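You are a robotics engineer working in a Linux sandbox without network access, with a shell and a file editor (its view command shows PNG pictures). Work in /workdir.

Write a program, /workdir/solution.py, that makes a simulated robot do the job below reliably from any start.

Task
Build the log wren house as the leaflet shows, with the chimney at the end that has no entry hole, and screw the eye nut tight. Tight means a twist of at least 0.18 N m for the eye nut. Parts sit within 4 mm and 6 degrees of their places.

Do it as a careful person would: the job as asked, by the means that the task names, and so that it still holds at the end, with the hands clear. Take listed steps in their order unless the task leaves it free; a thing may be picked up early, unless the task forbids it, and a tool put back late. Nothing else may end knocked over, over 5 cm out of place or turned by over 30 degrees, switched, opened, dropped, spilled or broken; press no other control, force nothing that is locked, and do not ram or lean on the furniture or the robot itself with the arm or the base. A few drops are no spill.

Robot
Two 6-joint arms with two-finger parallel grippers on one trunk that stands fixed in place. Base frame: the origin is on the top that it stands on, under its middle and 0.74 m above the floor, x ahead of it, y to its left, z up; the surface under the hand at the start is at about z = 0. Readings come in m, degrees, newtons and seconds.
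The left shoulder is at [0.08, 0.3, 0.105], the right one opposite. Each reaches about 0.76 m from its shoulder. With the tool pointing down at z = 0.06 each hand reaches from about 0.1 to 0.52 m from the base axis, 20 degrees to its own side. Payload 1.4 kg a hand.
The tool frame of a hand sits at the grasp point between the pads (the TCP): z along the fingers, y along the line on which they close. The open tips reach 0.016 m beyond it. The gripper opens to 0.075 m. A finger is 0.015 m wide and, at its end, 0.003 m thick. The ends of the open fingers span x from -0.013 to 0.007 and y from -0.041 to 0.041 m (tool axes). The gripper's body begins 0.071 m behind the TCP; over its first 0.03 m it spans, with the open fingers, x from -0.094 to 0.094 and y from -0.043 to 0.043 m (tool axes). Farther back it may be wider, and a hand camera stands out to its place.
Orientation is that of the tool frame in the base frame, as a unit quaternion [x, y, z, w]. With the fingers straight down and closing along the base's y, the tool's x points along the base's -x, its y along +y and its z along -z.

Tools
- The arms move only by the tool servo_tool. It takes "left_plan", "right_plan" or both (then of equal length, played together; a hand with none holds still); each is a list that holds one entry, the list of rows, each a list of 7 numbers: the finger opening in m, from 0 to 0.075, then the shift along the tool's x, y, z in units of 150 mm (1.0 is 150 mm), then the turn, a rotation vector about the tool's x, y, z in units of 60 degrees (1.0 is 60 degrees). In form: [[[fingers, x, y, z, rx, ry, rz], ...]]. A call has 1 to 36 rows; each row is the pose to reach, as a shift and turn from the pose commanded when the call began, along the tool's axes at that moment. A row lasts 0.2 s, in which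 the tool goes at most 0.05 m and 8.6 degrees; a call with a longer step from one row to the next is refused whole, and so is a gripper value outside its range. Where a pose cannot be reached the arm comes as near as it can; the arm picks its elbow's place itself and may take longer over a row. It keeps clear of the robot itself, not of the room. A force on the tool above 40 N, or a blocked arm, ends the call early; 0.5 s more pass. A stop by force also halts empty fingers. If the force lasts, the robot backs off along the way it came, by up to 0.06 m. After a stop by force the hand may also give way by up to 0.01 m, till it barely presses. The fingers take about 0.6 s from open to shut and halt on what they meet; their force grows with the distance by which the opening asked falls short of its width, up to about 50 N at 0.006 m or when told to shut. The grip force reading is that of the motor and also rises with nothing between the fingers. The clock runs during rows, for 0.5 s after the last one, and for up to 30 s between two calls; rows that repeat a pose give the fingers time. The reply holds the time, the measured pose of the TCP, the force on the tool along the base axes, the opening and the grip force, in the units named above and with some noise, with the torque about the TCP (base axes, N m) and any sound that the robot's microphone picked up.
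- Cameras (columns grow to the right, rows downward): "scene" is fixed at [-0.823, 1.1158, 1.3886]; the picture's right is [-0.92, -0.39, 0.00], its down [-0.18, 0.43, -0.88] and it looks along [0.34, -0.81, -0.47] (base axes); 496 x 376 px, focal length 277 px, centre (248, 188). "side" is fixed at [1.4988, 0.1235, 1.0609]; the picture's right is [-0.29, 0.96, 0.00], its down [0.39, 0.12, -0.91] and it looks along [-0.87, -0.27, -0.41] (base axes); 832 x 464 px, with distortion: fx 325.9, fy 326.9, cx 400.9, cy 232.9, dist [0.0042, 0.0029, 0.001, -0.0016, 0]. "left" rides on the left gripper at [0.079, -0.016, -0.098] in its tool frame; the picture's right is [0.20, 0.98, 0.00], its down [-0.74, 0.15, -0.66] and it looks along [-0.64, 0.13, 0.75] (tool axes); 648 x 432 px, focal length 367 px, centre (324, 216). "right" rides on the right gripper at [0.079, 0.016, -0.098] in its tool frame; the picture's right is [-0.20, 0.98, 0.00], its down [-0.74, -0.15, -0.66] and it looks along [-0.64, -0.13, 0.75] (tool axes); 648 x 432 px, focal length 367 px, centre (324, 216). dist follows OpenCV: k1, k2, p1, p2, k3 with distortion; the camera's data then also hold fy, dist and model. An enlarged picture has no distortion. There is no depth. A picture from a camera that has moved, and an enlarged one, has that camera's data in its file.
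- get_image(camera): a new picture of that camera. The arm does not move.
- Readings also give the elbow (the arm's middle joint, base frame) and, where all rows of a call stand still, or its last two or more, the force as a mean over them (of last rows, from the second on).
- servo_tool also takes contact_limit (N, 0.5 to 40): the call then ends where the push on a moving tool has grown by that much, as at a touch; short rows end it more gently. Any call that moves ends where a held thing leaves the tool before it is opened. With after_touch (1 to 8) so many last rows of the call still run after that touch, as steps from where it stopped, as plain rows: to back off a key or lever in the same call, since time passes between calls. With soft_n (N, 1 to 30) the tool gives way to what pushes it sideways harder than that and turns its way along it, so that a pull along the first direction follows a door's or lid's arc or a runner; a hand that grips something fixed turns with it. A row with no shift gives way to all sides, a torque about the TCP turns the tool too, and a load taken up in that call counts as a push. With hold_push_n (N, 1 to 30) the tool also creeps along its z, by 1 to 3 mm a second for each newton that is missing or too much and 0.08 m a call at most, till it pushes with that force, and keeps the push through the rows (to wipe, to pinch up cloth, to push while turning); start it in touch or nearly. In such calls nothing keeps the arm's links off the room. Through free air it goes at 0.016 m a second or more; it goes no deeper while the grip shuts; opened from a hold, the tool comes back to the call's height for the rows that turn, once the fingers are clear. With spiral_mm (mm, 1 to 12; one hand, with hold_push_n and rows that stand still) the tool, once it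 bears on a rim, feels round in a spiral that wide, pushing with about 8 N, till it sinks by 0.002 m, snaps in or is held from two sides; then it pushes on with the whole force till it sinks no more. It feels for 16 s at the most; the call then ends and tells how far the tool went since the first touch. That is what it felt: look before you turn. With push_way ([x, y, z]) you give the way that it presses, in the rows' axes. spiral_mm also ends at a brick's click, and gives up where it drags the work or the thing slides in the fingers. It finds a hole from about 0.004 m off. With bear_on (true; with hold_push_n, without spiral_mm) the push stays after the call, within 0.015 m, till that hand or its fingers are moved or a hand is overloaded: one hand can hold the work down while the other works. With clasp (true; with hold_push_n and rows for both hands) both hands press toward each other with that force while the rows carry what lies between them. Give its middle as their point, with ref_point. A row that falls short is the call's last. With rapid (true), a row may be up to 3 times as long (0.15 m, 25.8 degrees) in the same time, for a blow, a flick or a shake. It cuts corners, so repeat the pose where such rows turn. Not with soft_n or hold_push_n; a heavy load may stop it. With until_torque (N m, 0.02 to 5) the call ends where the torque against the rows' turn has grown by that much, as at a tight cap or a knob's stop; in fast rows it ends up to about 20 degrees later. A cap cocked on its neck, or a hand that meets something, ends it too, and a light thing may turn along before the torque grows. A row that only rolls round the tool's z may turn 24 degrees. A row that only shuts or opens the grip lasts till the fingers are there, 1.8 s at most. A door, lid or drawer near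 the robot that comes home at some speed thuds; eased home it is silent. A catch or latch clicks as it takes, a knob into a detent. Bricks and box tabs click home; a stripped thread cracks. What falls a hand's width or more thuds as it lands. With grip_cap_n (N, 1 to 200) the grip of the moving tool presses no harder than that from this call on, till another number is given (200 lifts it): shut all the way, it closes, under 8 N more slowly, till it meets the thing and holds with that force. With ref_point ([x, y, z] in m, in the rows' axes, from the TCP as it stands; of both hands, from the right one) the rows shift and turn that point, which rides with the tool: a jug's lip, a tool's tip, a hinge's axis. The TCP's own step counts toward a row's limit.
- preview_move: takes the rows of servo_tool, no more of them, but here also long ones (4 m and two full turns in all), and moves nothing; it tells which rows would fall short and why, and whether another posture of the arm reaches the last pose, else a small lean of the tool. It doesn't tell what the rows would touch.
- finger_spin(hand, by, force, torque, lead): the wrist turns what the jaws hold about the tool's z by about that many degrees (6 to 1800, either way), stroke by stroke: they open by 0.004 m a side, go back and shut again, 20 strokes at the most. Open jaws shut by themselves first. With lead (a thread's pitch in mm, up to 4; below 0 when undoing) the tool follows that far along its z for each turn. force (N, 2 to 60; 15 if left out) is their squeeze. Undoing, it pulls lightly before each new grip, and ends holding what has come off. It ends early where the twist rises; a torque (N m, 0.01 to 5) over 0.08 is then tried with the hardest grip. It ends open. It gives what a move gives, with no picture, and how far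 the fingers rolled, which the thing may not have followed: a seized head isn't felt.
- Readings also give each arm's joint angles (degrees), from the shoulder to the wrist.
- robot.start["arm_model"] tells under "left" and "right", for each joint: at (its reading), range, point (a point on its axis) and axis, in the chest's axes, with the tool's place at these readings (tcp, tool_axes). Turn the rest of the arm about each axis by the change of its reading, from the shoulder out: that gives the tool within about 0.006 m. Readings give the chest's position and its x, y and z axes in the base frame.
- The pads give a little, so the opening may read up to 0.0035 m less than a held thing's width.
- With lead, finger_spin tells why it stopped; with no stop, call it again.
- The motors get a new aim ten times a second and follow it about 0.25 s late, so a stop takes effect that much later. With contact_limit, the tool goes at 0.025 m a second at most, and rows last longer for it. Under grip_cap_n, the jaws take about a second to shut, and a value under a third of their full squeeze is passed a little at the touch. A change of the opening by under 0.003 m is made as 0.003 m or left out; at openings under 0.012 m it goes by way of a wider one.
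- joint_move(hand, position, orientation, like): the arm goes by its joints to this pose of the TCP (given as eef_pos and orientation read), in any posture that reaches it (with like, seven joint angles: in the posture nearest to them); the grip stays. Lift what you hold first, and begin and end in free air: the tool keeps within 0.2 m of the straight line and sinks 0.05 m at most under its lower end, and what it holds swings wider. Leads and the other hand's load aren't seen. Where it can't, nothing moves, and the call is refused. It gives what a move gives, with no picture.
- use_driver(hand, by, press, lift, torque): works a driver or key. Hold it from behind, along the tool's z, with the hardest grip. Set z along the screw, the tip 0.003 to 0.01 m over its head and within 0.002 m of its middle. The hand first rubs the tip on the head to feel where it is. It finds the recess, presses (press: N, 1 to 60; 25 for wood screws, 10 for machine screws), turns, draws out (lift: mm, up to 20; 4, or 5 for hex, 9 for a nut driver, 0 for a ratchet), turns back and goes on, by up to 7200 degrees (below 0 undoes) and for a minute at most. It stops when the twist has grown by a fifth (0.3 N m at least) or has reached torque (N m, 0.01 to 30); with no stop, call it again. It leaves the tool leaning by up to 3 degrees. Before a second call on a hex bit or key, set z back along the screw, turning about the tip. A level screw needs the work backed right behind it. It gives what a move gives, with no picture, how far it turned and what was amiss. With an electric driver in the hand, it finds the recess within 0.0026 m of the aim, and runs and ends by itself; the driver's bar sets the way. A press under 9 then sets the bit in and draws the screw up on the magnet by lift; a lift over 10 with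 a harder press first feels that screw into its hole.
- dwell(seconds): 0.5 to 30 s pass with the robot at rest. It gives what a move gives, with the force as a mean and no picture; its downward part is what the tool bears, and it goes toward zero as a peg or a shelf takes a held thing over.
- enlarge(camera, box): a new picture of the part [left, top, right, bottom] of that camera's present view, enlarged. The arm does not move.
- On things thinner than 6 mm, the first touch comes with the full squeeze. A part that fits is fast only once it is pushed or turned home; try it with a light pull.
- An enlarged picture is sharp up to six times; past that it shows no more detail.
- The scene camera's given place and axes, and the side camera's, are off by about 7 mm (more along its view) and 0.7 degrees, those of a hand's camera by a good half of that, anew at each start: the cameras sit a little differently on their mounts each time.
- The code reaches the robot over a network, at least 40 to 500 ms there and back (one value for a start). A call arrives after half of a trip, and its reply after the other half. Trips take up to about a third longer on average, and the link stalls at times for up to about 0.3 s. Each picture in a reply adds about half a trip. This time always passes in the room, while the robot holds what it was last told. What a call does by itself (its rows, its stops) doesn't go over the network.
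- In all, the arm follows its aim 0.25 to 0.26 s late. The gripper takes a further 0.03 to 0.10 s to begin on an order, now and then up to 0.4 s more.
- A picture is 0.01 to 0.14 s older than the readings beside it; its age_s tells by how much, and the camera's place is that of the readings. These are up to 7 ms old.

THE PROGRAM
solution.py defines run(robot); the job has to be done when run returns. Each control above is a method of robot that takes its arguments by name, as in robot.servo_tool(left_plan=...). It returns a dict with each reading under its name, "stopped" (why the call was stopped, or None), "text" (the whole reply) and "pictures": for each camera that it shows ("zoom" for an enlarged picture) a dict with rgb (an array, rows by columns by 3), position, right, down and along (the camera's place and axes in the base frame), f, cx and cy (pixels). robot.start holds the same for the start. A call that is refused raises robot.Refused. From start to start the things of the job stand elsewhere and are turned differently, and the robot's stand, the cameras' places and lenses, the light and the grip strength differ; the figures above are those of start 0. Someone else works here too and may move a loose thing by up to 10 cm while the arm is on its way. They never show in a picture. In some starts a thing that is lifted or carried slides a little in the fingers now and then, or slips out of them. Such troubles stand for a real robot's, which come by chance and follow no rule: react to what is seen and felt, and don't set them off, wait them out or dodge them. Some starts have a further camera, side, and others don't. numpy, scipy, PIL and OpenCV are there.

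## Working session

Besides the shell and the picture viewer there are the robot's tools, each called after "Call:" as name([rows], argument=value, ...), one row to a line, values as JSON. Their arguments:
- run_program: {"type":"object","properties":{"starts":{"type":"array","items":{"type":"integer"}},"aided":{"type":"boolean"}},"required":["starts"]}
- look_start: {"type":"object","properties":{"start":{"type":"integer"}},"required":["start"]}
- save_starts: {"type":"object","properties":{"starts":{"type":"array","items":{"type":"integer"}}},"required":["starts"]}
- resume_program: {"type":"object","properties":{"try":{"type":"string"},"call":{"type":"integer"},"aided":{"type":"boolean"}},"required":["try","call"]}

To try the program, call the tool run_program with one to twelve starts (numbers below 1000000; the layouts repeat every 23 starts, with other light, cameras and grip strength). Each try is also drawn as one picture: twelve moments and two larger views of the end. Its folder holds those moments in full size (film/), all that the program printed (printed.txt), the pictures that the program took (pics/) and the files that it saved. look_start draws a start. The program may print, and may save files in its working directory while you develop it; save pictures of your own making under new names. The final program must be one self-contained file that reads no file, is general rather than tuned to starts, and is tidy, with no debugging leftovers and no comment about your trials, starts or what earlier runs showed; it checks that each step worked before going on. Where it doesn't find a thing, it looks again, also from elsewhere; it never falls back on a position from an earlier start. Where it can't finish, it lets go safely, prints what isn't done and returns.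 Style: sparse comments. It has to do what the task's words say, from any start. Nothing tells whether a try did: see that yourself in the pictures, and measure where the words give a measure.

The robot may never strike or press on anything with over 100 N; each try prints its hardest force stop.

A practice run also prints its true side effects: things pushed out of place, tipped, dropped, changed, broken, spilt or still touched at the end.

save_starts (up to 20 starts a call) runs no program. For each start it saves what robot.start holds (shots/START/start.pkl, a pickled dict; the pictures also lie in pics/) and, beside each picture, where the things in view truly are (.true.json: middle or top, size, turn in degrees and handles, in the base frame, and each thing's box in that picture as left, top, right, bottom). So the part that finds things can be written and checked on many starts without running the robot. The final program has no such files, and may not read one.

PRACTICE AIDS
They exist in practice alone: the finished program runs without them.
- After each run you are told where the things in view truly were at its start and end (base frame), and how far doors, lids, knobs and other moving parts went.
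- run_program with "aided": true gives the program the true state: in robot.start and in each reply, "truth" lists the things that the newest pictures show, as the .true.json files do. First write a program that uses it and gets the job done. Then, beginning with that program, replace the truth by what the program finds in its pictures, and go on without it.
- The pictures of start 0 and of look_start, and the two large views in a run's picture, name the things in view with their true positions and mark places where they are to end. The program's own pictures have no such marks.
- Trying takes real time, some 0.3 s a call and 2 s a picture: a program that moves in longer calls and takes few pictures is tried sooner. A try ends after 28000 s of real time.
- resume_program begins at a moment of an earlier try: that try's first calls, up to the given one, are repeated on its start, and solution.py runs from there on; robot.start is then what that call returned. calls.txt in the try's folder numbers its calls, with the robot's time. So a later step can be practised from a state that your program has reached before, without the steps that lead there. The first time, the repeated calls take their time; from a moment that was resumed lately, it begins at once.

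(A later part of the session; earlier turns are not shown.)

```bash
cd /workdir; cat src/c_vision.py src/d_detect.py
```

```text
# ---------------------------------------------------------------- poses as unknowns

class Var:
    """Unknown numbers with a Gaussian prior."""

    def __init__(self, sigma, mean=None):
        self.info = np.diag(np.array(sigma, float) ** -2)
        self.mean = np.zeros(len(sigma)) if mean is None else np.array(mean, float)
        self.x, self.covariance = self.mean.copy(), np.linalg.inv(self.info)

    def commit(self):
        self.mean, self.info = self.x.copy(), np.linalg.inv(self.covariance)


def nudge(x):
    return frame(rot(x[3:]), x[:3])


class ArmModel:
    """How the true hand and its camera differ from the readings: joint zeros, sag, foot and mount."""
    UNITS = np.r_[[DEG] * 12, [MM] * 3, [DEG] * 3, [MM] * 3, [DEG] * 3]
    USUAL = np.r_[0, 0.5, 0, 1, 0, 0, 0, 0.9, 0.7, 2.9, 3.7, 0, 7, 0, -1, 0, -1, 0, np.zeros(6)]
    SPREAD = np.r_[0.8, 0.7, 0.5, 2, 1.7, 3.5, 0.01, 0.4, 0.4, 0.8, 0.8, 0.01, 12, 8, 2, 0.3, 0.5, 0.01,
                   4, 4, 4, 0.3, 0.3, 0.3]

    def __init__(self, side):
        self.side, self.foot = side, shift(0.06, 0.3 * side, 0)
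        right, along = unit([0.2030 * side, 0.9792, 0]), unit([-0.6430, 0.1333 * side, 0.7542])
        self.camera = frame(np.c_[right, np.cross(along, right), along], (0.0786, -0.0163 * side, -0.098))
        self.var = Var(self.SPREAD * self.UNITS, self.USUAL * self.UNITS)
        # With the fingers down, the grasp point is read to within a few millimetres.
        for x, y in ((0.25, 0.1), (0.42, 0.1), (0.25, 0.4), (0.42, 0.4)):
            T = frame(DOWN, (x, y * side, 0.06))
            J = Stance(self, inverse(side, T), 0).state()[1][self.var]
            J = (J[:3] + np.cross(J[3:].T, T[:3, 3]).T) / (np.array([[4], [7], [2.5]]) * MM)
            self.var.info += J.T @ J

    def bend(self, q):
        """Each joint's lever under the hand's weight, and its error."""
        T, points, axes = forward(self.side, q)
        lever = -cross(axes, put(T, (-0.03, 0, -0.09))[..., None, :] - points)[..., 2]
        return lever, np.array([0, 0, 0, 0.1, 0.09, 0]) * DEG * np.tanh(lever / 0.013)

    def stand(self):
        return self.foot @ nudge(self.var.x[12:18]) @ inv(self.foot)

    def error(self, q):
        lever, play = self.bend(q)
        return self.var.x[:6] + self.var.x[6:12] * lever + play

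    def chain(self, q, error=None):
        B = self.stand()
        T, points, axes = forward(self.side, q + (self.error(q) if error is None else error))
        return B @ T, put(B, points), axes @ B[:3, :3].T

    def joints(self, T):
        """Readings at which the true tool stands at T."""
        q = inverse(self.side, inv(self.stand()) @ T)
        return q - self.error(q - self.var.x[:6])

    def eye(self):
        return self.camera @ nudge(self.var.x[18:])


class Stance:
    """One arm at rest at given readings."""

    def __init__(self, model, q, opening, slack=0.1):
        self.model, self.q, self.opening = model, q, opening
        self.slack = Var(np.array([1, 0.7, 0.7, 1, 1, 1]) * slack * DEG)
        self.lever, self.play = model.bend(q)

    def chain(self):
        x = self.model.var.x
        return self.model.chain(self.q, x[:6] + x[6:12] * self.lever + self.play + self.slack.x)

    def state(self):
        T, points, axes = self.chain()
        J = np.r_[cross(points, axes).T, axes.T]
        return T, {self.model.var: np.c_[J, J * self.lever, twists(self.model.foot), np.zeros((6, 6))], self.slack: J}

    def camera(self):
        T, links = self.state()
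        T = T @ self.model.eye()
        links[self.model.var][:, 18:] = twists(T)
        return T, links


class Body:
    """A part; its pose is given in the base frame, or in the tool frame of the arm that holds it."""

    def __init__(self, kind, pose, holder=None):
        self.kind, self.shape, self.holder = kind, SHAPES[kind], holder
        self.set(pose)

    def set(self, pose, shift_mm=0.01, turn_deg=0.01):
        self.origin = pose.copy()
        self.var = Var(np.r_[np.ones(3) * shift_mm * MM, np.ones(3) * turn_deg * DEG])

    def loosen(self, shift_mm, turn_deg):
        self.set(self.pose, shift_mm, turn_deg)

    def slide(self, shift_mm, tilt_deg=0.3):
        """Lets it shift and turn on the table, however it lies."""
        self.loosen([shift_mm, shift_mm, 0.3], [tilt_deg, tilt_deg, shift_mm * MM / self.shape.radius / DEG])
        R = block_diag(self.origin[:3, :3], self.origin[:3, :3])
        self.var.info = R.T @ self.var.info @ R

    def pinch(self, shift_mm, turn_deg):
        """Lets it slide and turn between the pads of a hand."""
        self.loosen([shift_mm, 0.8, shift_mm], [0.6, turn_deg, 1.0])
        R = block_diag(self.origin[:3, :3], self.origin[:3, :3])
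        self.var.info = R.T @ self.var.info @ R

    @property
    def pose(self):
        return self.origin @ nudge(self.var.x)

    def state(self, stances):
        T, links = (np.eye(4), {}) if self.holder is None else stances[self.holder].state()
        T = T @ self.pose
        return T, {**links, self.var: twists(T)}


class Finger(Body):
    def __init__(self, holder, sign):
        super().__init__("finger1" if sign > 0 else "finger2", np.eye(4), holder)
        self.sign = sign

    def state(self, stances):
        T, links = stances[self.holder].state()
        return T @ shift(0, self.sign * stances[self.holder].opening / 2, 0), links


# ---------------------------------------------------------------- fitting edges

class View:
    """A hand camera's picture, with the stances of both arms."""

    def __init__(self, picture, side, stances):
        picture = picture or dict(rgb=None, f=366.9, cx=324, cy=216)
        self.rgb, self.side, self.stances = picture["rgb"], side, stances
        self.f, self.centre = picture["f"], np.array([picture["cx"], picture["cy"]]) - 0.5
        self.size = np.array((648, 432) if self.rgb is None else self.rgb.shape[1::-1])

    def camera(self):
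        return self.stances[self.side].camera()

    def project(self, C, points):
        local = (points - C[:3, 3]) @ C[:3, :3]
        depth = np.where(local[..., 2:] > 0.01, local[..., 2:], np.nan)
        return np.nan_to_num(local[..., :2] / depth * self.f + self.centre, nan=-1e4), local

    def within(self, uv, margin=2):
        return ((uv > margin) & (uv < self.size - 1 - margin)).all(-1)

    def sample(self, uv):
        return cv2.remap(self.rgb, uv.astype(np.float32), None, cv2.INTER_LINEAR, borderMode=cv2.BORDER_REPLICATE)


def pierces(planes, points, eye, grow):
    """Which of the sight lines from the points to the eye pass through a convex piece."""
    a = points @ planes[:, :3].T + planes[:, 3] - grow
    b = planes[:, :3] @ eye + planes[:, 3] - grow
    t = a / np.where(np.abs(a - b) < 1e-12, 1e-12, a - b)
    enter = np.where(a > 0, np.where(b > 0, 2.0, t), 0.0).max(1)
    leave = np.where((a <= 0) & (b > 0), t, 1.0).min(1)
    return enter < leave


class Blockers:
    """What may hide an edge in a view: the bodies, both hands and the other arm."""

    def __init__(self, view, bodies):
        self.eye = view.camera()[0][:3, 3]
        solids = [(b.shape, b.state(view.stances)[0], -0.15 * MM) for b in bodies]
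        balls = [(0.06, 0.3 * side, z, 0.05) for side in (1, -1) for z in (0.04, 0.11)]
        for side, stance in view.stances.items():
            T, points, axes = stance.chain()
            solids.append((SHAPES["palm"], T, 0.0))
            if not any(isinstance(b, Finger) for b in bodies):
                solids += [(f.shape, f.state(view.stances)[0], 1.2 * MM) for f in (Finger(side, 1), Finger(side, -1))]
            balls += list(np.column_stack(arm_balls(side, T, points, axes))[-4 if side == view.side else 0:])
        self.centres, self.radii = np.array(balls)[:, :3], np.array(balls)[:, 3]
        solids.append((SHAPES["stand"], np.eye(4), 0.0))
        self.solids = [(shape, inv(T), grow) for shape, T, grow in solids]

    def hide(self, points):
        ray = points - self.eye
        to_ball = self.centres - self.eye
        t = np.clip(ray @ to_ball.T / (ray * ray).sum(1, keepdims=True), 0, 1)
        out = (norm(t[..., None] * ray[:, None] - to_ball) < self.radii + 3 * MM).any(1)
        for shape, Ti, grow in self.solids:
            p, e = put(Ti, points), put(Ti, self.eye)
            near = np.flatnonzero(pierces(shape.bounds, p, e, max(grow, 0)) & ~out)
            for planes in shape.planes:
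                if len(near):
                    hit = pierces(planes, p[near], e, grow)
                    out[near[hit]] = True
                    near = near[~hit]
        return out


class Edges:
    """The visible edge points of one body in one view, and the picture's edges near them."""

    def __init__(self, view, body, blockers, reach, limit=400):
        self.view, self.body = view, body
        shape, T, C = body.shape, body.state(view.stances)[0], view.camera()[0]
        sight = unit(put(inv(T), C[:3, 3]) - shape.points)
        f1, f2 = (sight * shape.n1).sum(1), (sight * shape.n2).sum(1)
        rim = f1 * f2 < 0
        i = np.flatnonzero(rim | (shape.crease & (np.minimum(f1, f2) > 0.12)))
        world = put(T, shape.points[i])
        uv, local = view.project(C, world)
        ok = view.within(uv, 4)
        if ok.any():
            ok[ok] = ~blockers.hide(world[ok])
        i, uv, local = i[ok], uv[ok], local[ok]
        d = shape.along[i] @ (C[:3, :3].T @ T[:3, :3]).T
        tangent = d[:, :2] - local[:, :2] * d[:, 2:] / local[:, 2:]
        pixels = norm(tangent) * shape.length[i] * view.f / local[:, 2]
        share = np.minimum(pixels / max(4.0, pixels.sum() / limit), 1) * (norm(tangent) > 0.15)
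        ok = np.diff(np.floor(np.r_[0, np.cumsum(share)] + 1e-6)) > 0
        self.index, self.uv, self.tangent = i[ok], uv[ok], unit(tangent[ok])
        self.points, self.rim, self.count = shape.points[self.index], rim[self.index], int(ok.sum())
        self.normal = self.tangent[:, ::-1] * (1, -1)
        if self.count:
            self.scale = view.f / np.median(local[ok, 2])
            self.reach = int(np.clip(reach * self.scale, 3, 60))
            self.search()

    def search(self):
        steps = np.arange(-self.reach - 4, self.reach + 5)
        grid = self.uv[:, None] + steps[None, :, None] * self.normal[:, None]
        rgb = np.mean([self.view.sample(grid + k * self.tangent[:, None]) for k in (-2, -1, 0, 1, 2)], axis=0)
        colour = np.log(rgb + 12) @ np.array([[0.3, 2.5, 0], [0.55, -2.5, 1.2], [0.15, 0, -1.2]])
        slope = (colour[:, 2:] - colour[:, :-2]) / 2
        size = norm(slope)
        sharp = norm(slope[:, 3:-3] - 0.35 * (slope[:, 6:] + slope[:, :-6]))
        left, mid, right = size[:, 2:-4], size[:, 3:-3], size[:, 4:-2]
        peak = (mid >= left) & (mid > right) & self.view.within(grid[:, 4:-4], 1)
        strength = np.where(peak, np.minimum(sharp, mid), 0)
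        best = np.argsort(-strength, axis=1)[:, :5]
        place = steps[4:-4] + 0.5 * (left - right) / np.minimum(left - 2 * mid + right, -1e-9)
        self.found = np.take_along_axis(place, best, 1)
        strength = np.take_along_axis(strength, best, 1)
        self.weight = strength ** 2 / (strength ** 2 + 0.03 ** 2)
        self.weight *= np.sqrt(strength / np.maximum(strength[:, :1], 1e-6))

    def linear(self, T, C):
        """Each point's present offset along its normal (pixels) and its gradient by the body's twist."""
        world = put(T, self.points)
        uv, local = self.view.project(C, world)
        g = np.c_[self.normal, -(self.normal * local[:, :2]).sum(1) / local[:, 2]] * self.view.f / local[:, 2:]
        g = g @ C[:3, :3].T
        return ((uv - self.uv) * self.normal).sum(1), np.c_[g, cross(world, g)]

    def match(self, offset, sigma):
        miss = self.found - offset[:, None]
        w = self.weight * np.exp(-0.5 * (miss / sigma) ** 2)
        total = w.sum(1)
        return (w * miss).sum(1) / np.maximum(total, 1e-9), total / (total + 0.15)

    def agreement(self, sigma=1.2):
        offset = self.linear(self.body.state(self.view.stances)[0], self.view.camera()[0])[0]
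        return (self.weight * np.exp(-0.5 * ((self.found - offset[:, None]) / sigma) ** 2)).max(1)


def linearise(edges, columns, size):
    cameras, out = {}, []
    for e in edges:
        if e.view not in cameras:
            cameras[e.view] = e.view.camera()
        C, moves_camera = cameras[e.view]
        T, moves_body = e.body.state(e.view.stances)
        A = np.zeros((6, size))
        for links, sign in ((moves_body, 1), (moves_camera, -1)):
            for var, J in links.items():
                if var in columns:
                    A[:, columns[var]] += sign * J
        out.append((e, *e.linear(T, C), A))
    return out


def fit(views, bodies, free, others=(), reaches=(3.0, 1.2)):
    """Moves the free unknowns until the bodies' edges lie on those of the pictures."""
    ends = np.cumsum([len(v.x) for v in free])
    columns = {v: slice(end - len(v.x), end) for v, end in zip(free, ends)}
    prior, mean = block_diag(*[v.info for v in free]), np.concatenate([v.mean for v in free])
    edges = []
    for reach in reaches:
        edges = []
        for view in views:
            blockers = Blockers(view, [*bodies, *others])
            edges += [e for e in (Edges(view, b, blockers, reach * MM) for b in bodies) if e.count > 3]
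        for part in (0.5, 0.4, 0.3, 0.22, 0.15, 0.1, 0.07, 0.0):
            x = np.concatenate([v.x for v in free])
            H, g = prior.copy(), prior @ (mean - x)
            for e, offset, J, A in linearise(edges, columns, ends[-1]):
                sigma = max(0.8, 0.2 * MM * e.scale, part * e.reach)
                miss, w = e.match(offset, sigma)
                w = w / (2 * max(1.0, 0.5 * sigma)) ** 2
                used = np.flatnonzero(A.any(0))
                A = A[:, used]
                H[np.ix_(used, used)] += A.T @ ((J.T * w) @ J) @ A
                g[used] += A.T @ (J.T @ (w * miss))
            step = np.linalg.solve(H, g)
            for v in free:
                v.x = v.x + step[columns[v]]
    covariance = np.linalg.inv(H)
    for v in free:
        v.covariance = covariance[columns[v], columns[v]]
    return edges



def agreement(edges, body=None):
    """The share of a body's outline, or of all, that the pictures bear out."""
    return np.concatenate([e.agreement() for e in edges if body in (e.body, None)] + [np.zeros(12)]).mean()


def support(edges, body):
    """Like the agreement, but the short edges of a long part count as much as the long ones."""
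    own = [e for e in edges if e.body is body]
    if not own:
        return 0.0
    agreed = np.concatenate([e.agreement() for e in own])
    lengthwise = np.concatenate([np.abs(body.shape.along[e.index] @ body.shape.long) > 0.7 for e in own])
    return math.sqrt(np.prod([agreed[group].sum() / (group.sum() + 5) for group in (lengthwise, ~lengthwise)]))


def slipped(views, body, others, reach):
    """The other pose along the body's length at which its short edges show best."""
    steps, scores = np.linspace(-reach, reach, 81), 0.0
    for view in views:
        e, T = Edges(view, body, Blockers(view, [body, *others]), reach), body.state(view.stances)[0]
        if e.count:
            offset, J = e.linear(T, view.camera()[0])
            miss = e.found - (offset + steps[:, None] * (J[:, :3] @ T[:3, :3] @ body.shape.long))[..., None]
            scores += (e.weight * np.exp(-0.5 * (miss / max(1.5, MM * e.scale)) ** 2)).max(2).sum(1)
    return body.pose @ shift(steps[np.argmax(scores * (np.abs(steps) > 4 * MM))] * body.shape.long)
# ---------------------------------------------------------------- finding parts by colour and outline

COLOUR = dict(base="wood", log="wood", ridge="wood", plain="red", entry="red", roof="green", nut="brass",
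              chimney="stone", leaflet="paper")
# Roll and pitch (degrees) with which each kind can lie on the table; the usual one first.
RESTS = dict(log=[(0, 0)], plain=[(0, 0), (90, 0)], entry=[(0, 0), (90, 0)], roof=[(0, 0), (161, 0)],
             ridge=[(0, 0), (90, 0), (180, -4.5)], chimney=[(0, 0), (90, 0)], nut=[(103, 0), (0, 0)], leaflet=[(0, 0)])
TWINS = dict(log=[EX * math.pi / 2], ridge=[EZ * math.pi])


def ramp(x, low, high):
    return np.clip((x - low) / (high - low), 0, 1)


def chroma(rgb):
    """Redness, yellowness and brightness as logarithms."""
    mix = np.array([[1, 0, 0.3], [-1, 1, 0.5], [0, -1, 0.2]], np.float32)
    return np.log(cv2.GaussianBlur(rgb.astype(np.float32), (0, 0), 0.9) + 3) @ mix


def ground(view, pixels, height=0.0):
    """Where the sight lines of pixels meet a level plane."""
    C = view.camera()[0]
    rays = np.insert((pixels - view.centre) / view.f, 2, 1, axis=-1) @ C[:3, :3].T
    return C[:3, 3] + rays * ((C[2, 3] - height) / np.maximum(-rays[..., 2], 0.05))[..., None]


class Table:
    """The table's colour in each camera, and its extent."""

    def __init__(self, views):
        self.low, self.high = np.array([-0.06, -0.4]), np.array([0.78, 0.4])
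        self.colours = {side: self.colour([v for v in views if v.side == side]) for side in (1, -1)}

    def uncovered(self, view, bodies, stride=4):
        """The pixels in which only the table and unknown things should show."""
        size = view.size // stride
        points = ground(view, (np.mgrid[:size[0], :size[1]].T.reshape(-1, 2) + 0.5) * stride - 0.5)
        free = ((points[:, :2] > self.low) & (points[:, :2] < self.high)).all(1)
        free[free] = ~Blockers(view, bodies).hide(points[free])
        free = cv2.resize(free.reshape(size[::-1]).astype(np.float32), tuple(view.size.tolist()))
        return (cv2.erode(free, np.ones((5, 5))) > 0.7) & (view.rgb.max(2) > 14)

    def colour(self, views):
        samples = np.concatenate([chroma(v.rgb)[self.uncovered(v, []) & (np.abs(v.rgb[..., 0] - 168.0) < 78)][::7]
                                  for v in views])
        hue = samples[:, 0] - 0.55 * samples[:, 1]
        counts, bins = np.histogram(hue[samples[:, 1] > np.percentile(samples[:, 1], 20)], 100, (-0.5, 0.5))
        mode = bins[np.convolve(counts, np.hanning(9), "same").argmax()]
        return np.median(samples[np.abs(hue - mode) < 0.04], axis=0)

    def find_sides(self, views):
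        """Its sides are where the brightness falls most on the way out."""
        ys = np.arange(0.36, 0.56, 0.002)
        for side, bound in ((1, self.high), (-1, self.low)):
            points, falls = np.stack(np.meshgrid(np.arange(0.15, 0.75, 0.01), side * ys, 0.0), -1)[:, :, 0], 0
            for view in views:
                uv = view.project(view.camera()[0], points)[0]
                seen = view.within(uv)
                seen[seen] = ~Blockers(view, []).hide(points[seen])
                bright = np.log(view.sample(uv)[..., 1] + 3.0)
                falls += (np.clip(bright[:-3] - bright[3:], -0.4, 0.4) * (seen[:-3] & seen[3:])).sum(1)
            bound[1] = side * (ys[falls.argmax()] - 2 * MM)

    def sides(self, y):
        """Distance to the nearer side."""
        return np.minimum(y - self.low[1], self.high[1] - y)

    def shows(self, view, bodies, colour):
        """From 1 where the colour shows on the table to -1 where another does; 0 where the table is hidden."""
        like = likeness(view.rgb, self.colours[view.side], colour)
        return ((2 * like - 1) * self.uncovered(view, bodies)).astype(np.float32)


def likeness(rgb, table, colour):
    """How much each pixel has a part's colour, from 0 to 1."""
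    red, yellow, bright = np.moveaxis(chroma(rgb) - table, 2, 0)
    hue = red - 0.55 * yellow
    if colour == "wood":
        return ramp(hue, 0.035, 0.105) * ramp(cv2.dilate(hue, np.ones((5, 5))), 0.55, 0.4)
    if colour == "red":
        return ramp(hue, 0.28, 0.42)
    if colour == "green":
        return ramp(red, -0.22, -0.36) * ramp(hue, -0.1, -0.2) * ramp(rgb[..., 0] * 1.0, 235, 215)
    if colour == "brass":
        return cv2.dilate(ramp(yellow - 1.5 * hue, 0.3, 0.55) * ramp(hue, 0.03, -0.03) * ramp(yellow, 0.1, 0.25), np.ones((3, 3)))
    if colour == "paper":
        return ramp(yellow, -0.13, -0.23)
    around = cv2.medianBlur(((bright + 3) * 50).clip(0, 255).astype(np.uint8), 121) / 50 - 3
    return ramp(around - bright - 2.5 * yellow, 0.4, 0.7) * ramp(yellow, 0, -0.08) * ramp(np.abs(hue), 0.16, 0.08)


def resting(kind, roll, pitch):
    """The pose in which a part lies with its middle over the origin."""
    shape, T = SHAPES[kind], turn(EY * pitch * DEG) @ turn(EX * roll * DEG)
    return shift(*-put(T, shape.middle)[:2], -put(T, shape.corners)[:, 2].min()) @ T


class Clues:
    """Where some views show a colour that no known body accounts for."""

    def __init__(self, views, table, bodies, colour):
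        self.views, self.maps = views, [table.shows(v, bodies, colour) for v in views]

    def explain(self, body):
        for view, field in zip(self.views, self.maps):
            C = view.camera()[0]
            for piece in body.shape.pieces:
                uv = view.project(C, put(body.pose, piece))[0]
                if uv.min() > -5e3:
                    outline = cv2.convexHull(uv.round().astype(np.int32))
                    cv2.fillConvexPoly(field, outline, 0.0)
                    cv2.polylines(field, [outline], True, 0.0, 4)

    def weigh(self, shape, poses):
        """Evidence for each pose: the colour on the shape, less that just round it."""
        points, total = put(poses, shape.probes).astype(np.float32), np.zeros(len(poses))
        for view, field in zip(self.views, self.maps):
            uv = view.project(view.camera()[0].astype(np.float32), points)[0].astype(np.float32)
            on, off = np.split(cv2.remap(field, uv, None, cv2.INTER_LINEAR), 2, axis=1)
            total += on.mean(1) - 0.7 * np.maximum(off, 0).mean(1)
        return total

    def climb(self, shape, poses, freedom, sizes, random, keep=40):
        """Improves the best of the poses by random shifts and turns in the given freedoms."""
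        for size in sizes:
            poses = poses[np.argsort(-self.weigh(shape, poses))[:keep]]
            steps = random.normal(size=(len(poses), 12, 6)) * freedom * size * MM
            steps[:, 0] = 0
            R = Rotation.from_rotvec(steps[..., 3:].reshape(-1, 3) / shape.radius).as_matrix().reshape(-1, 12, 3, 3)
            middle = put(poses, shape.middle)[:, None]
            tries = frame(R, middle + steps[..., :3] - (R @ middle[..., None])[..., 0]) @ poses[:, None]
            best = self.weigh(shape, tries.reshape(-1, 4, 4)).reshape(-1, 12).argmax(1)
            poses, keep = tries[np.arange(len(poses)), best], max(6, int(keep * 0.7))
        evidence = self.weigh(shape, poses)
        return poses[evidence.argmax()], evidence.max()

    def guess(self, kind, rest, random, count=1200):
        """The likeliest pose of a part that lies in the given way, and the evidence for it."""
        shape, lying = SHAPES["board" if kind == "roof" else kind], resting(kind, *rest)
        inner = put(lying, np.split(shape.probes, 2)[0])
        spots = [ground(v, np.argwhere(cv2.erode(field, np.ones((3, 3))) > 0.4)[::3, ::-1], inner[:, 2].mean())
                 for v, field in zip(self.views, self.maps)]
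        spots = np.concatenate(spots)
        if not len(spots):
            return lying, 0.0
        cells = np.unique((spots[:, :2] / (6 * MM)).round(), axis=0) * 6 * MM
        at, anchors = random.choice(cells, count), 0.7 * random.choice(inner, count) * (1, 1, 0)
        poses = flat(*at.T, random.uniform(-1, 1, count) * (0.3 if kind == "leaflet" else math.pi)) @ frame(t=-anchors) @ lying
        size = min(1.0, shape.radius / 0.06)
        return self.climb(shape, poses, (1, 1, 0, 0, 0, 1), np.array([10, 8, 6, 4, 3, 2, 1.2]) * size, random)
```

```bash
cd /workdir; cat src/e_motion.py src/f_look.py
```

```text
# ---------------------------------------------------------------- moving

OPEN = 0.075
ROOM = 18 * MM


class Setback(Exception):
    """A step went otherwise than planned."""


class Arm:
    def __init__(self, side, reply):
        self.side, self.name, self.model = side, "left" if side > 0 else "right", ArmModel(side)
        self.held, self.width = None, OPEN
        self.slack, self.way, self.droop = np.zeros((3, 6))
        self.dead = np.array([0, 0.11, 0.07, 0.36, 0.48, 0.44]) * DEG
        self.read(reply)
        self.aim = self.goal = self.at = self.q

    def read(self, reply):
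        """Joins the rounded joint and tool readings into finer joint angles."""
        angles, position, quat, self.opening, self.torque = (np.array(reply[f"{self.name}_{key}"]) for key in (
            "joint angles", "eef_pos", "orientation", "grip_width", "ft_torque"))
        q = (np.delete(angles, 2) - (0, 0, 0, 0, 90, 0)) * DEG * (-self.side, 1, 1, 1, self.side, -self.side)
        T, points, axes = forward(self.side, q)
        A = np.r_[np.eye(6) / (0.03 * DEG), cross(axes, T[:3, 3] - points).T / (0.05 * MM), axes.T / (0.035 * DEG)]
        b = np.r_[np.zeros(6), (position - T[:3, 3]) / (0.05 * MM),
                  rotvec(Rotation.from_quat(quat).as_matrix() @ T[:3, :3].T) / (0.035 * DEG)]
        self.q = q + np.linalg.lstsq(A, b, rcond=None)[0]

    def chain(self, q=None):
        q = self.q if q is None else q
        return self.model.chain(q, self.model.error(q) + self.slack)

    def pose(self, q=None):
        return self.chain(q)[0]

    def joints(self, T):
        return self.model.joints(T) - self.slack

    def balls(self, q, opening, load=None):
        """Centres and radii of the balls that cover the load, the hand and the arm."""
        T, points, axes = self.chain(q)
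        hand = hand_balls(opening)
        if load is not None:
            hand = np.r_[np.insert(load, 3, 0, axis=1), hand]
        centres, radii = arm_balls(self.side, T, points, axes)
        return np.concatenate([put(T, hand[:, :3]), centres], -2), np.r_[hand[:, 3], radii + 3 * MM]

    def load(self):
        return None if self.held is None else put(self.held.pose, self.held.shape.balls)

    def aims(self, goals):
        """Commands that lead the joints by their friction."""
        out = []
        for self.goal in goals:
            moved = np.abs(self.goal - self.at) > 0.1 * DEG
            self.way = np.where(moved, np.sign(self.goal - self.at), self.way)
            self.at = np.where(moved, self.goal, self.at)
            out.append(self.goal + self.dead * self.way + self.droop)
        return np.array(out)

    def learn(self, gain=0.3):
        """In free air, what is left of a move tells of the load, and of where the wrist has stuck."""
        wrist = np.arange(6) > 2
        miss = np.clip(self.goal - self.q, -0.6 * DEG, 0.6 * DEG)
        self.droop = 0.85 * self.droop + gain * miss * np.where(wrist, np.abs(self.way), 1)
        self.at, self.way = np.where(wrist, self.q, self.at), np.where(wrist, 0, self.way)


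def apart(centres, radii, others, sizes):
    """Least gap between each set of balls and another set."""
    squares = (centres ** 2).sum(-1)[..., None] + (others ** 2).sum(-1) - 2 * centres @ others.T
    return (np.sqrt(np.maximum(squares, 0)) - sizes).min(-1) - radii


def paced(side, path, step, swing=7 * DEG):
    """Rows along a fine joint path, starting and ending gently."""
    T = forward(side, path)[0]
    cosine = (np.einsum("nij,nij->n", T[1:, :3, :3], T[:-1, :3, :3]) - 1) / 2
    cost = np.maximum(norm(np.diff(T[:, :3, 3], axis=0)) / step, np.arccos(np.clip(cosine, -1, 1)) / swing)
    s = np.r_[0, np.cumsum(cost + 1e-9)]
    for n in itertools.count(1):
        speed = np.minimum(np.minimum(np.arange(n), np.arange(n)[::-1]) * 0.35 + 0.4, 1)
        if speed.sum() >= s[-1]:
            at = np.cumsum(speed) / speed.sum() * s[-1]
            return np.column_stack([np.interp(at, s, column) for column in path.T])


def between(a, b):
    return np.linspace(a, b, int(np.abs((b - a) * (3, 3, 3, 2, 1.5, 1)).max() / (4.5 * DEG)) + 3)


class Rig:
    """Both arms, and what is known to stand round them."""

    def __init__(self, robot):
        self.robot, self.bodies, self.fixtures = robot, [], [Body("stand", np.eye(4))]
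        self.arms = {side: Arm(side, robot.start) for side in (1, -1)}
        self.random = np.random.default_rng(0)

    def call(self, name, **arguments):
        reply = getattr(self.robot, name)(**arguments)
        note("call", name, arguments, reply)
        if "left_eef_pos" in reply:
            for arm in self.arms.values():
                arm.read(reply)
        return reply

    def standing(self):
        return [b for b in self.bodies if b.holder is None]

    def room(self, arm, Q, opening, load=None, skip=(), alone=False):
        """Least clearance of an arm and its load at each of the joint readings Q."""
        centres, radii = arm.balls(Q, opening, load)
        d = centres[..., 2] - radii
        low, high = centres.min((0, 1)) - 0.1, centres.max((0, 1)) + 0.1
        for body in self.standing() + self.fixtures:
            pose = body.pose
            middle = put(pose, body.shape.middle)
            if body not in skip and norm(middle - np.clip(middle, low, high)) < body.shape.radius:
                d = np.minimum(d, body.shape.distance(put(inv(pose), centres), radii + 2 * ROOM) - radii)
        column = np.array([(0.06, 0.3 * arm.side, z) for z in (0.04, 0.1)])
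        d[:, :-3] = np.minimum(d[:, :-3], apart(centres[:, :-3], radii[:-3], column, 0.06))
        d = np.minimum(d.min(1), fold_gap(arm.side, *forward(arm.side, Q)[:2]))
        if not alone:
            other = self.arms[-arm.side]
            others, sizes = other.balls(other.q, other.opening, other.load())
            some = (np.arange(len(sizes)) % 3 == 0) | (sizes > 0.012)
            others, sizes = others[some], sizes[some] + 3 * MM
            near = (apart(centres[:, ::4].reshape(1, -1, 3), 0, others, sizes).reshape(len(d), -1).min(1) < 0.13)
            if near.any():
                d[near] = np.minimum(d[near], apart(centres[near], radii, others, sizes).min(1))
        return d

    def play(self, arm, goals, width=None, hold=0, **options):
        """Runs rows of joint goals; an early stop is a setback."""
        aims = arm.aims([*goals, *[goals[-1]] * hold])
        arm.width = arm.width if width is None else width
        while len(aims):
            steps = inv(forward(arm.side, arm.aim)[0]) @ forward(arm.side, aims[:36])[0]
            turns = Rotation.from_matrix(steps[:, :3, :3]).as_rotvec()
            count = np.argmax(np.r_[norm(turns) > 168 * DEG, True])
            rows = np.c_[np.full(len(steps), arm.width), steps[:, :3, 3] / 0.15, turns / (60 * DEG)][:count]
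            reply = self.call("servo_tool", **{arm.name + "_plan": [rows.tolist()]}, **options)
            short = "out of reach" in reply["text"] and np.abs(arm.q - aims[count - 1]).max() > 2 * DEG
            if reply["stopped"] or short:
                arm.aim = arm.goal = arm.at = arm.q
                arm.way = np.zeros(6)
                raise Setback(reply["stopped"] or "the arm fell short")
            arm.aim, aims = aims[count - 1], aims[count:]

    def grip(self, arm, width, **options):
        self.play(arm, [arm.goal], width, **options)

    def sync(self, arm):
        """Makes the commanded pose known again; the hand must be in free air."""
        T, q = forward(arm.side, arm.aim)[0], arm.aim / DEG
        like = np.insert(q * (-arm.side, 1, 1, 1, arm.side, -arm.side) + (0, 0, 0, 0, 90, 0), 2, 0)
        try:
            self.call("joint_move", hand=arm.name, position=T[:3, 3].tolist(), like=like.tolist(),
                      orientation=Rotation.from_matrix(T[:3, :3]).as_quat().tolist())
        except self.robot.Refused:
            pass

    def track(self, arm, poses, step, start=None):
        """Rows that carry the tool straight from pose to pose."""
        rows, here = [], arm.pose(arm.goal if start is None else start)
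        for T in poses:
            path = arm.joints(np.array([blend(here, T, t) for t in np.linspace(0, 1, 9)]))
            if leeway(arm.side, path).min() < -8 * DEG:
                raise Setback("a straight move is out of reach")
            rows += list(paced(arm.side, path, step))
            here = T
        return rows

    def line(self, arm, *poses, step=20 * MM, **options):
        self.play(arm, self.track(arm, poses, step), **options)

    def withdraw(self, arm, distance):
        """Backs a hand off, upward if it can."""
        for way in (EZ, unit(EZ - arm.pose()[:3, 2]), -arm.pose()[:3, 2]):
            T = shift(distance * way) @ arm.pose()
            if leeway(arm.side, arm.joints(T)) > 0:
                return self.line(arm, T, step=10 * MM, hold=1)

    def escape(self, arm, q, opening):
        """Short steps from a tight spot toward the open."""
        way, load = [q], arm.load()
        room = self.room(arm, q[None], opening, load)[0]
        while room < 2 * ROOM and len(way) < 7:
            steps = self.random.normal(size=(80, 6)) * (1.5, 2, 3, 4, 4, 6) * DEG
            ends, middles = (self.room(arm, way[-1] + t * steps, opening, load) for t in (1, 0.5))
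            ends[(middles < room - MM) | (leeway(arm.side, way[-1] + steps) < DEG)] = -1
            if ends.max() < room + MM:
                break
            room = ends.max()
            way.append(way[-1] + steps[ends.argmax()])
        return way

    def route(self, arm, goal, opening, wanted):
        """Corners of a short clear way in joint space, or None."""
        start, load, weight = arm.goal, arm.load(), np.array([3, 3, 3, 1.5, 1.5, 0.7])
        ends = np.array([start, goal])
        tips, tight = arm.pose(ends)[:, :3, 3], self.room(arm, ends, opening, load)

        def clear(Q):
            away = norm(arm.pose(Q)[:, None, :3, 3] - tips)
            need = np.minimum((tight - 0.25 * np.abs(tight) - MM + 0.15 * away).min(1), wanted)
            return self.room(arm, Q, opening, load) >= need

        def passes(a, b):
            Q = between(a, b)
            return clear(Q[2::5]).all() and clear(Q).all()

        def straighten(way):
            far = next(k for k in range(len(way) - 1, 0, -1) if k == 1 or passes(way[0], way[k]))
            return [way[0], *(straighten(way[far:]) if far < len(way) - 1 else way[-1:])]

        if passes(start, goal):
            return [start, goal]
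        low, high = joint_limits(arm.side)
        trees = [[[q], self.escape(arm, q, opening)] for q in ends]
        for spread in (3, 6, 10, 15, 22, 30, 40, 55):
            vias = start + self.random.random((90, 1)) * (goal - start)
            vias += self.random.normal(size=vias.shape) * spread * DEG * (0.7, 0.8, 1, 1.2, 1, 1)
            vias = np.clip(vias, np.maximum(low, (-9, -9, 24 * DEG, -9, -9, -9)) + 3 * DEG, high - 3 * DEG)
            vias = vias[clear(vias)]
            for via in vias[np.argsort(norm((vias - start) * weight) + norm((vias - goal) * weight))[:10]]:
                joined = []
                for tree in trees:
                    nearest = tree[1:2] + sorted(tree[:1] + tree[2:], key=lambda way: norm((way[-1] - via) * weight))[:2]
                    way = next((way for way in nearest if passes(way[-1], via)), None)
                    if way is not None:
                        tree.append(way + [via])
                        joined.append(way)
                if len(joined) == 2:
                    return straighten(joined[0] + [via] + joined[1][::-1])
        return None

    def travel(self, arm, goal, width=None):
        """Goes through free air to these joint readings, and there opens the fingers if they have room."""
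        corners = self.route(arm, goal, arm.opening, ROOM) or self.route(arm, goal, arm.opening, 0.5 * ROOM)
        if corners is None:
            raise Setback("no clear way")
        self.sync(arm)
        arm.slack = np.zeros(6)
        self.play(arm, [q for a, b in zip(corners, corners[1:]) for q in paced(arm.side, between(a, b), 40 * MM)], hold=2)
        arm.learn(0.1)
        if width not in (None, arm.width) and self.room(arm, arm.q[None], width)[0] > 5 * MM:
            self.grip(arm, width)
# ---------------------------------------------------------------- looking

class Eyes(Rig):
    def stances(self, slack=0.1):
        stances = {side: Stance(arm.model, arm.q, arm.opening, slack) for side, arm in self.arms.items()}
        for side, arm in self.arms.items():
            stances[side].slack.x = arm.slack
        return stances

    def shoot(self, arm, stances, points=None):
        """A picture by a hand's camera, enlarged round the points if any are given."""
        if points is not None:
            whole = View(None, arm.side, stances)
            uv = np.clip(whole.project(whole.camera()[0], points)[0], 0, whole.size)
            half = np.clip((np.ptp(uv, axis=0) / whole.size).max() * 0.58 + 0.02, 0.1, 0.5) * whole.size
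            middle = np.clip((uv.max(0) + uv.min(0)) / 2, half, whole.size - half)
            if half[0] < 0.42 * whole.size[0]:
                corners = np.r_[middle - half, middle + half].round().astype(int).tolist()
                return View(self.call("enlarge", camera=arm.name, box=corners)["pictures"]["zoom"], arm.side, stances)
        return View(self.call("get_image", camera=arm.name)["pictures"][arm.name], arm.side, stances)

    def visible(self, arm, q, points, skip):
        stances = self.stances()
        stances[arm.side] = Stance(arm.model, q, OPEN)
        view = View(None, arm.side, stances)
        seen = view.within(view.project(view.camera()[0], points)[0], 8)
        return (seen & ~Blockers(view, [b for b in self.bodies if b not in skip]).hide(points)).mean()

    def face(self, arm, points, reach, rise, skip=(), keep=False):
        """Brings an empty hand's camera to where it sees the points, from the given distances and elevations."""
        middle, count = points.mean(0), 4000
        az, roll = self.random.uniform(0, 2 * math.pi, (2, count))
        el, d = self.random.uniform(*rise, count) * DEG, self.random.uniform(*reach, count)
        R = about(2, az) @ about(1, math.pi / 2 + el) @ about(2, roll)
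        Q = arm.model.joints(frame(R @ about(0, -11 * DEG), middle - d[:, None] * R[..., 2]) @ inv(arm.model.eye()))
        cost = 0.05 * norm((Q - arm.q) * (2, 2, 2, 1, 1, 0.5)) + 0.2 * d / reach[1]
        order = np.flatnonzero(leeway(arm.side, Q) > 4 * DEG)
        order = order[np.argsort(cost[order])[:200]]
        order = order[self.room(arm, Q[order], OPEN) > 1.5 * ROOM][:30] if len(order) else order
        choices = [(self.visible(arm, Q[i], points, skip), cost[i], Q[i]) for i in order]
        if keep and norm(put(arm.pose(), arm.model.eye()[:3, 3]) - middle) < 1.15 * reach[1]:
            choices.append((self.visible(arm, arm.q, points, skip), 0.12, None))
        for share, _, q in sorted(choices, key=lambda c: c[1] - c[0])[:4]:
            try:
                if share > 0.25:
                    if q is not None:
                        self.travel(arm, q, OPEN)
                    return True
            except Setback as trouble:
                if str(trouble) != "no clear way":
                    raise
        return False

    def measure(self, views, loose, marks=(), reaches=(3.0, 1.2), learn=True):
        """Fits the loose bodies to the views; with landmarks, the arms' own errors as well."""
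        shown, stances = [*loose, *marks], views[0].stances
        arms = [self.arms[side] for side in {v.side for v in views}] if marks else []
        free = [b.var for b in shown] + [stances[arm.side].slack for arm in arms] + [arm.model.var for arm in arms if learn]
        edges = fit(views, shown, free, [b for b in self.bodies if b not in shown], reaches)
        scores = {b: agreement(edges, b) for b in shown}
        note("measure", self, views, loose, marks, scores)
        for arm in arms if learn else ():
            arm.slack = stances[arm.side].slack.x
            arm.model.var.commit()
        return scores
```

```bash
cd /workdir; cat src/f_survey.py
```

```text
# ---------------------------------------------------------------- getting to know the table

OUTLOOKS = np.array([(-23, 11, 79, 75, -36, -101), (-20, -13, 98, 83, -28, -80), (-13, -30, 123, 64, -43, -102),
                     (-61, -29, 117, 53, 18, 112), (-5, 14, 75, 68, 26, 101), (26, 13, 86, 42, -49, -109),
                     (-7, -24, 102, 79, -6, -77), (22, -18, 103, 81, -22, -101)]) * DEG
KIT = ["leaflet"] + ["roof"] * 2 + ["plain"] * 2 + ["ridge"] + ["log"] * 12 + ["chimney", "nut"]


class Survey(Eyes):
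    def __init__(self, robot):
        super().__init__(robot)
        self.built, self.missing, self.lead = [], [], None

    def adjust(self, views, bodies, reaches):
        """Fits the bodies and both arms' errors to many views at once."""
        fingers = [Finger(side, sign) for side in self.arms for sign in (1, -1)]
        free = [a.model.var for a in self.arms.values()] + [v.stances[v.side].slack for v in views]
        edges = fit(views, bodies + fingers, free + [b.var for b in bodies],
                    [b for b in self.bodies if b not in bodies], reaches)
        return {b: support(edges, b) for b in bodies}

    def sight_fingers(self, arm, views):
        """Finds how a camera sits on its hand, from several first guesses."""
        var, fingers, tries = arm.model.var, [Finger(arm.side, 1), Finger(arm.side, -1)], []
        for offset in [np.zeros(3), *box(7, 7, 10)]:
            var.x = var.mean + np.r_[np.zeros(18), offset * MM, np.zeros(3)]
            tries.append((agreement(fit(views, fingers, [var], reaches=(4, 2, 0.8))), var.x))
            if tries[-1][0] > 0.72:
                break
        var.x = max(tries, key=lambda t: t[0])[1]
        note("log", "fingers", np.array([t[0] for t in tries]), var.x[18:21] * 1e3)

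    def sight_base(self, view, spread):
        """Finds the base in one view, and turns that view's joints until it shows where it is believed to be."""
        clues, base = Clues([view], self.table, [], "wood"), self.base
        score, seen, T = 0, None, base.pose
        for attempt in range(24):
            if attempt % 3 == 1:
                poses = base.pose @ flat(*self.random.normal(size=(3, 600)) * [[spread], [spread], [0.04]])
                T = clues.climb(SHAPES["plate"], poses, np.array([1, 1, 0, 0.3, 0.3, 0.6]), (6, 5, 4, 3, 2), self.random, 12)[0]
            elif attempt:
                T = seen.pose @ nudge(self.random.normal(size=6) * np.r_[[6 * MM] * 3, [2 * DEG] * 3])
            guess = Body("base", T)
            guess.loosen(6, 2)
            found = agreement(fit([view], [guess], [guess.var], reaches=(10, 6, 3, 1.5)))
            if found > score or seen is None:
                score, seen = found, guess
            if score > 0.78:
                break
        note("log", "sight", attempt, score, (seen.pose[:3, 3] - base.pose[:3, 3]) * 1e3, rotvec(seen.pose) / DEG)
        if score < 0.6:
            return False
        wanted, slack = base.pose @ inv(seen.pose) @ view.camera()[0], view.stances[view.side].slack
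        for _ in range(4):
            C, links = view.camera()
            step = wanted @ inv(C)
            slack.x = slack.x + np.linalg.solve(links[slack], np.r_[step[:3, 3], rotvec(step)])
        return True

    def calibrate(self, views):
        """Learns both arms' errors from their own fingers and from the base."""
        for arm in self.arms.values():
            self.sight_fingers(arm, [v for v in views if v.side == arm.side][:3])
        self.table = Table(views)
        self.base = Body("base", flat(0.32, 0, 0))
        self.base.loosen([40, 40, 0.01], [0.01, 0.01, 1])
        used = []
        for view in views * 2:
            if view not in used and self.sight_base(view, 0.015 if used else 0.035):
                used.append(view)
                self.adjust(used, [self.base], (5, 2))
        return len({v.side for v in used}) == 2

    def seeing(self, views, body, most=6):
        """The views that show the body best."""
        points = put(body.pose, np.split(body.shape.probes, 2)[0])

        def worth(view):
            uv, local = view.project(view.camera()[0], points)
            seen = view.within(uv, 4) & ~Blockers(view, []).hide(points)
            return seen.mean() / norm(local).mean()
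        return [view for w, view in sorted(((worth(v), v) for v in views), key=lambda p: -p[0])[:most] if w > 0.2]

    def settle(self, views, kind, T, twins):
        """Fits a part near T, and the poses that look much like the result; gives the best with its score."""
        def attempt(pose, reaches):
            body = Body(kind, pose)
            body.slide(5, 2 if kind == "nut" else 0.3)
            return support(fit(views, [body], [body.var], self.bodies, reaches), body), body

        shape, views = SHAPES[kind], self.seeing(views, Body(kind, T))
        tries = [attempt(T, (5, 2.5, 1.2))]
        if shape.radius > 0.05 and tries[0][0] < 0.78:
            tries.append(attempt(slipped(views, tries[0][1], self.bodies, 42 * MM), (2.5, 1.2)))
        T = max(tries, key=lambda t: t[0])[1].pose
        tries += [attempt(T @ shift(shape.middle) @ turn(twin) @ shift(-shape.middle), (2.5, 1.2)) for twin in twins]
        note("log", "   settle", kind, np.array([t[0] for t in tries]))
        return max(tries, key=lambda t: t[0])

    def seek(self, views, usual=False):
        """Adds what the views show of the missing parts to the known bodies."""
        clues = {}
        for kind in list(self.missing):
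            if COLOUR[kind] not in clues:
                clues = {COLOUR[kind]: Clues(views, self.table, self.bodies, COLOUR[kind])}
            traces, tries = clues[COLOUR[kind]], [(0, None)]
            twins = [] if usual and kind == "log" else TWINS.get(kind, [])
            for rest in (RESTS[kind][:1] if usual else RESTS[kind]) * 3:
                T, evidence = traces.guess(kind, rest, self.random)
                note("log", "  guess", kind, rest, evidence, T[:3, 3] * 1e3)
                if evidence > 0.12:
                    tries.append(self.settle(views, kind, T, twins))
                if tries[-1][0] > (0.6 if usual else 0.7):
                    break
            score, body = max(tries, key=lambda t: t[0])
            if score > 0.5:
                self.bodies.append(body)
                self.missing.remove(kind)
                traces.explain(body)

    def loose(self):
        return [b for b in self.standing() if b.kind in RESTS and b.kind != "leaflet" and b not in self.built]

    def lose(self, body, near=None):
        note("log", "LOST", body.kind, body.pose[:3, 3] * 1e3)
        self.bodies.remove(body)
        self.missing.append(body.kind)
        self.lead = body.pose[:3, 3] if near is None else near

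    def review(self, arm):
        """Takes a picture and refits the loose parts in it; those that have gone count as missing."""
        view = self.shoot(arm, self.stances(0.5))
        shown, slack = [b for b in self.loose() if self.seeing([view], b)], view.stances[arm.side].slack
        known = shown + [self.base, self.cleats]
        rest = [b for b in self.bodies if b not in known]
        fit([view], known, [slack], rest, (9, 4))
        for body in shown:
            body.slide(3, 2 if body.kind == "nut" else 0.3)
        edges = fit([view], known, [slack] + [b.var for b in shown], rest, (5, 2.5, 1.2))
        note("measure", self, [view], shown, [], {b: support(edges, b) for b in shown})
        arm.slack = slack.x
        for body in shown:
            if agreement(edges, body) < 0.3 and sum(e.count for e in edges if e.body is body) > 50:
                self.lose(body)
        return view, {b: support(edges, b) for b in shown}

    def glance(self, points, reach=(0.2, 0.3), rise=(50, 85)):
        """A new view of the points by a free hand, if one can be had."""
        for arm in sorted(self.arms.values(), key=lambda a: -a.side * points[:, 1].mean()):
            if arm.held is None and self.face(arm, points, reach, rise):
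                return [self.review(arm)[0]]
        return []

    def search(self, near, least=0):
        """Looks over the table, outward from a point, until no part is missing."""
        spots = np.array(list(itertools.product((0.1, 0.25, 0.42, 0.58), (-0.36, -0.2, 0, 0.2, 0.36), [0.0])))
        patch, views = np.insert(np.r_[circle(0.05, 6), circle(0.1, 12)], 2, 0.02, axis=1), []
        for k, spot in enumerate([near * (1, 1, 0)] * 2 + list(spots[np.argsort(norm(spots - near))])):
            if k >= least and not self.missing:
                break
            views += self.glance(spot + patch)
            if views and self.missing:
                self.seek(views[-3:])

    def holed(self, views, gable):
        """Evidence for an entry hole in a gable; negative where a plain face shows."""
        body, others = Body("entry", gable.pose), [b for b in self.bodies if b is not gable]
        edges = [Edges(v, body, Blockers(v, [body, *others]), 2 * MM, limit=2000) for v in views]
        drawn = (body.shape.n1 == body.shape.n2).all(1)
        return sum((e.agreement(2.0)[drawn[e.index]] - 0.45).sum() for e in edges if e.count)

    def tell_gables(self, views):
        gables = [b for b in self.bodies if b.kind == "plain"]
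        for gable in gables * 3:
            evidence = [self.holed(views, b) for b in gables]
            note("log", "holes", np.array(evidence))
            if abs(evidence[0] - evidence[1]) > 10:
                break
            views = views + self.glance(put(gable.pose, box(20, 26, (20, 40)) * MM), rise=(25, 50))
        entry = gables[np.argmax(evidence)]
        entry.kind, entry.shape = "entry", SHAPES["entry"]

    def outlook(self):
        """Views of the whole table, from high enough to clear whatever stands on it."""
        views = []
        for arm in self.arms.values():
            for q in OUTLOOKS * (arm.side, 1, 1, 1, arm.side, arm.side):
                self.travel(arm, q, OPEN)
                views.append(self.shoot(arm, self.stances()))
        return views

    def chart(self, views):
        """Calibrates the arms and finds the parts in the views of the outlook."""
        if not self.calibrate([views[k + first] for k in (0, 2, 1, 3) for first in (0, len(OUTLOOKS))]):
            raise Setback("the base was not found")
        self.table.find_sides(views)
        self.cleats = Body("cleats", self.base.pose)
        self.cleats.slide(2)
        self.bodies, self.missing = [self.base, self.cleats], list(KIT)
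        self.seek(views, usual=True)
        scores = self.adjust(views, list(self.bodies), (3, 1.2))
        note("log", "adjusted", np.array(list(scores.values())))
        for body in self.loose():
            if scores[body] < 0.62:
                self.lose(body)
        self.seek(views, usual=True)
        for arm in self.arms.values():
            arm.model.var.commit()
        self.cleats.set(self.cleats.pose)

    def survey(self):
        unseen = Body("unseen", np.eye(4))
        self.fixtures.append(unseen)
        views = self.outlook()
        note("views", self, views)
        self.chart(views)
        self.search(self.base.pose[:3, 3])
        if self.missing:
            raise Setback("not found: " + ", ".join(self.missing))
        self.fixtures.remove(unseen)
        self.fixtures += [Body("easel", b.pose) for b in self.bodies if b.kind == "leaflet"]
        self.tell_gables(views)
```

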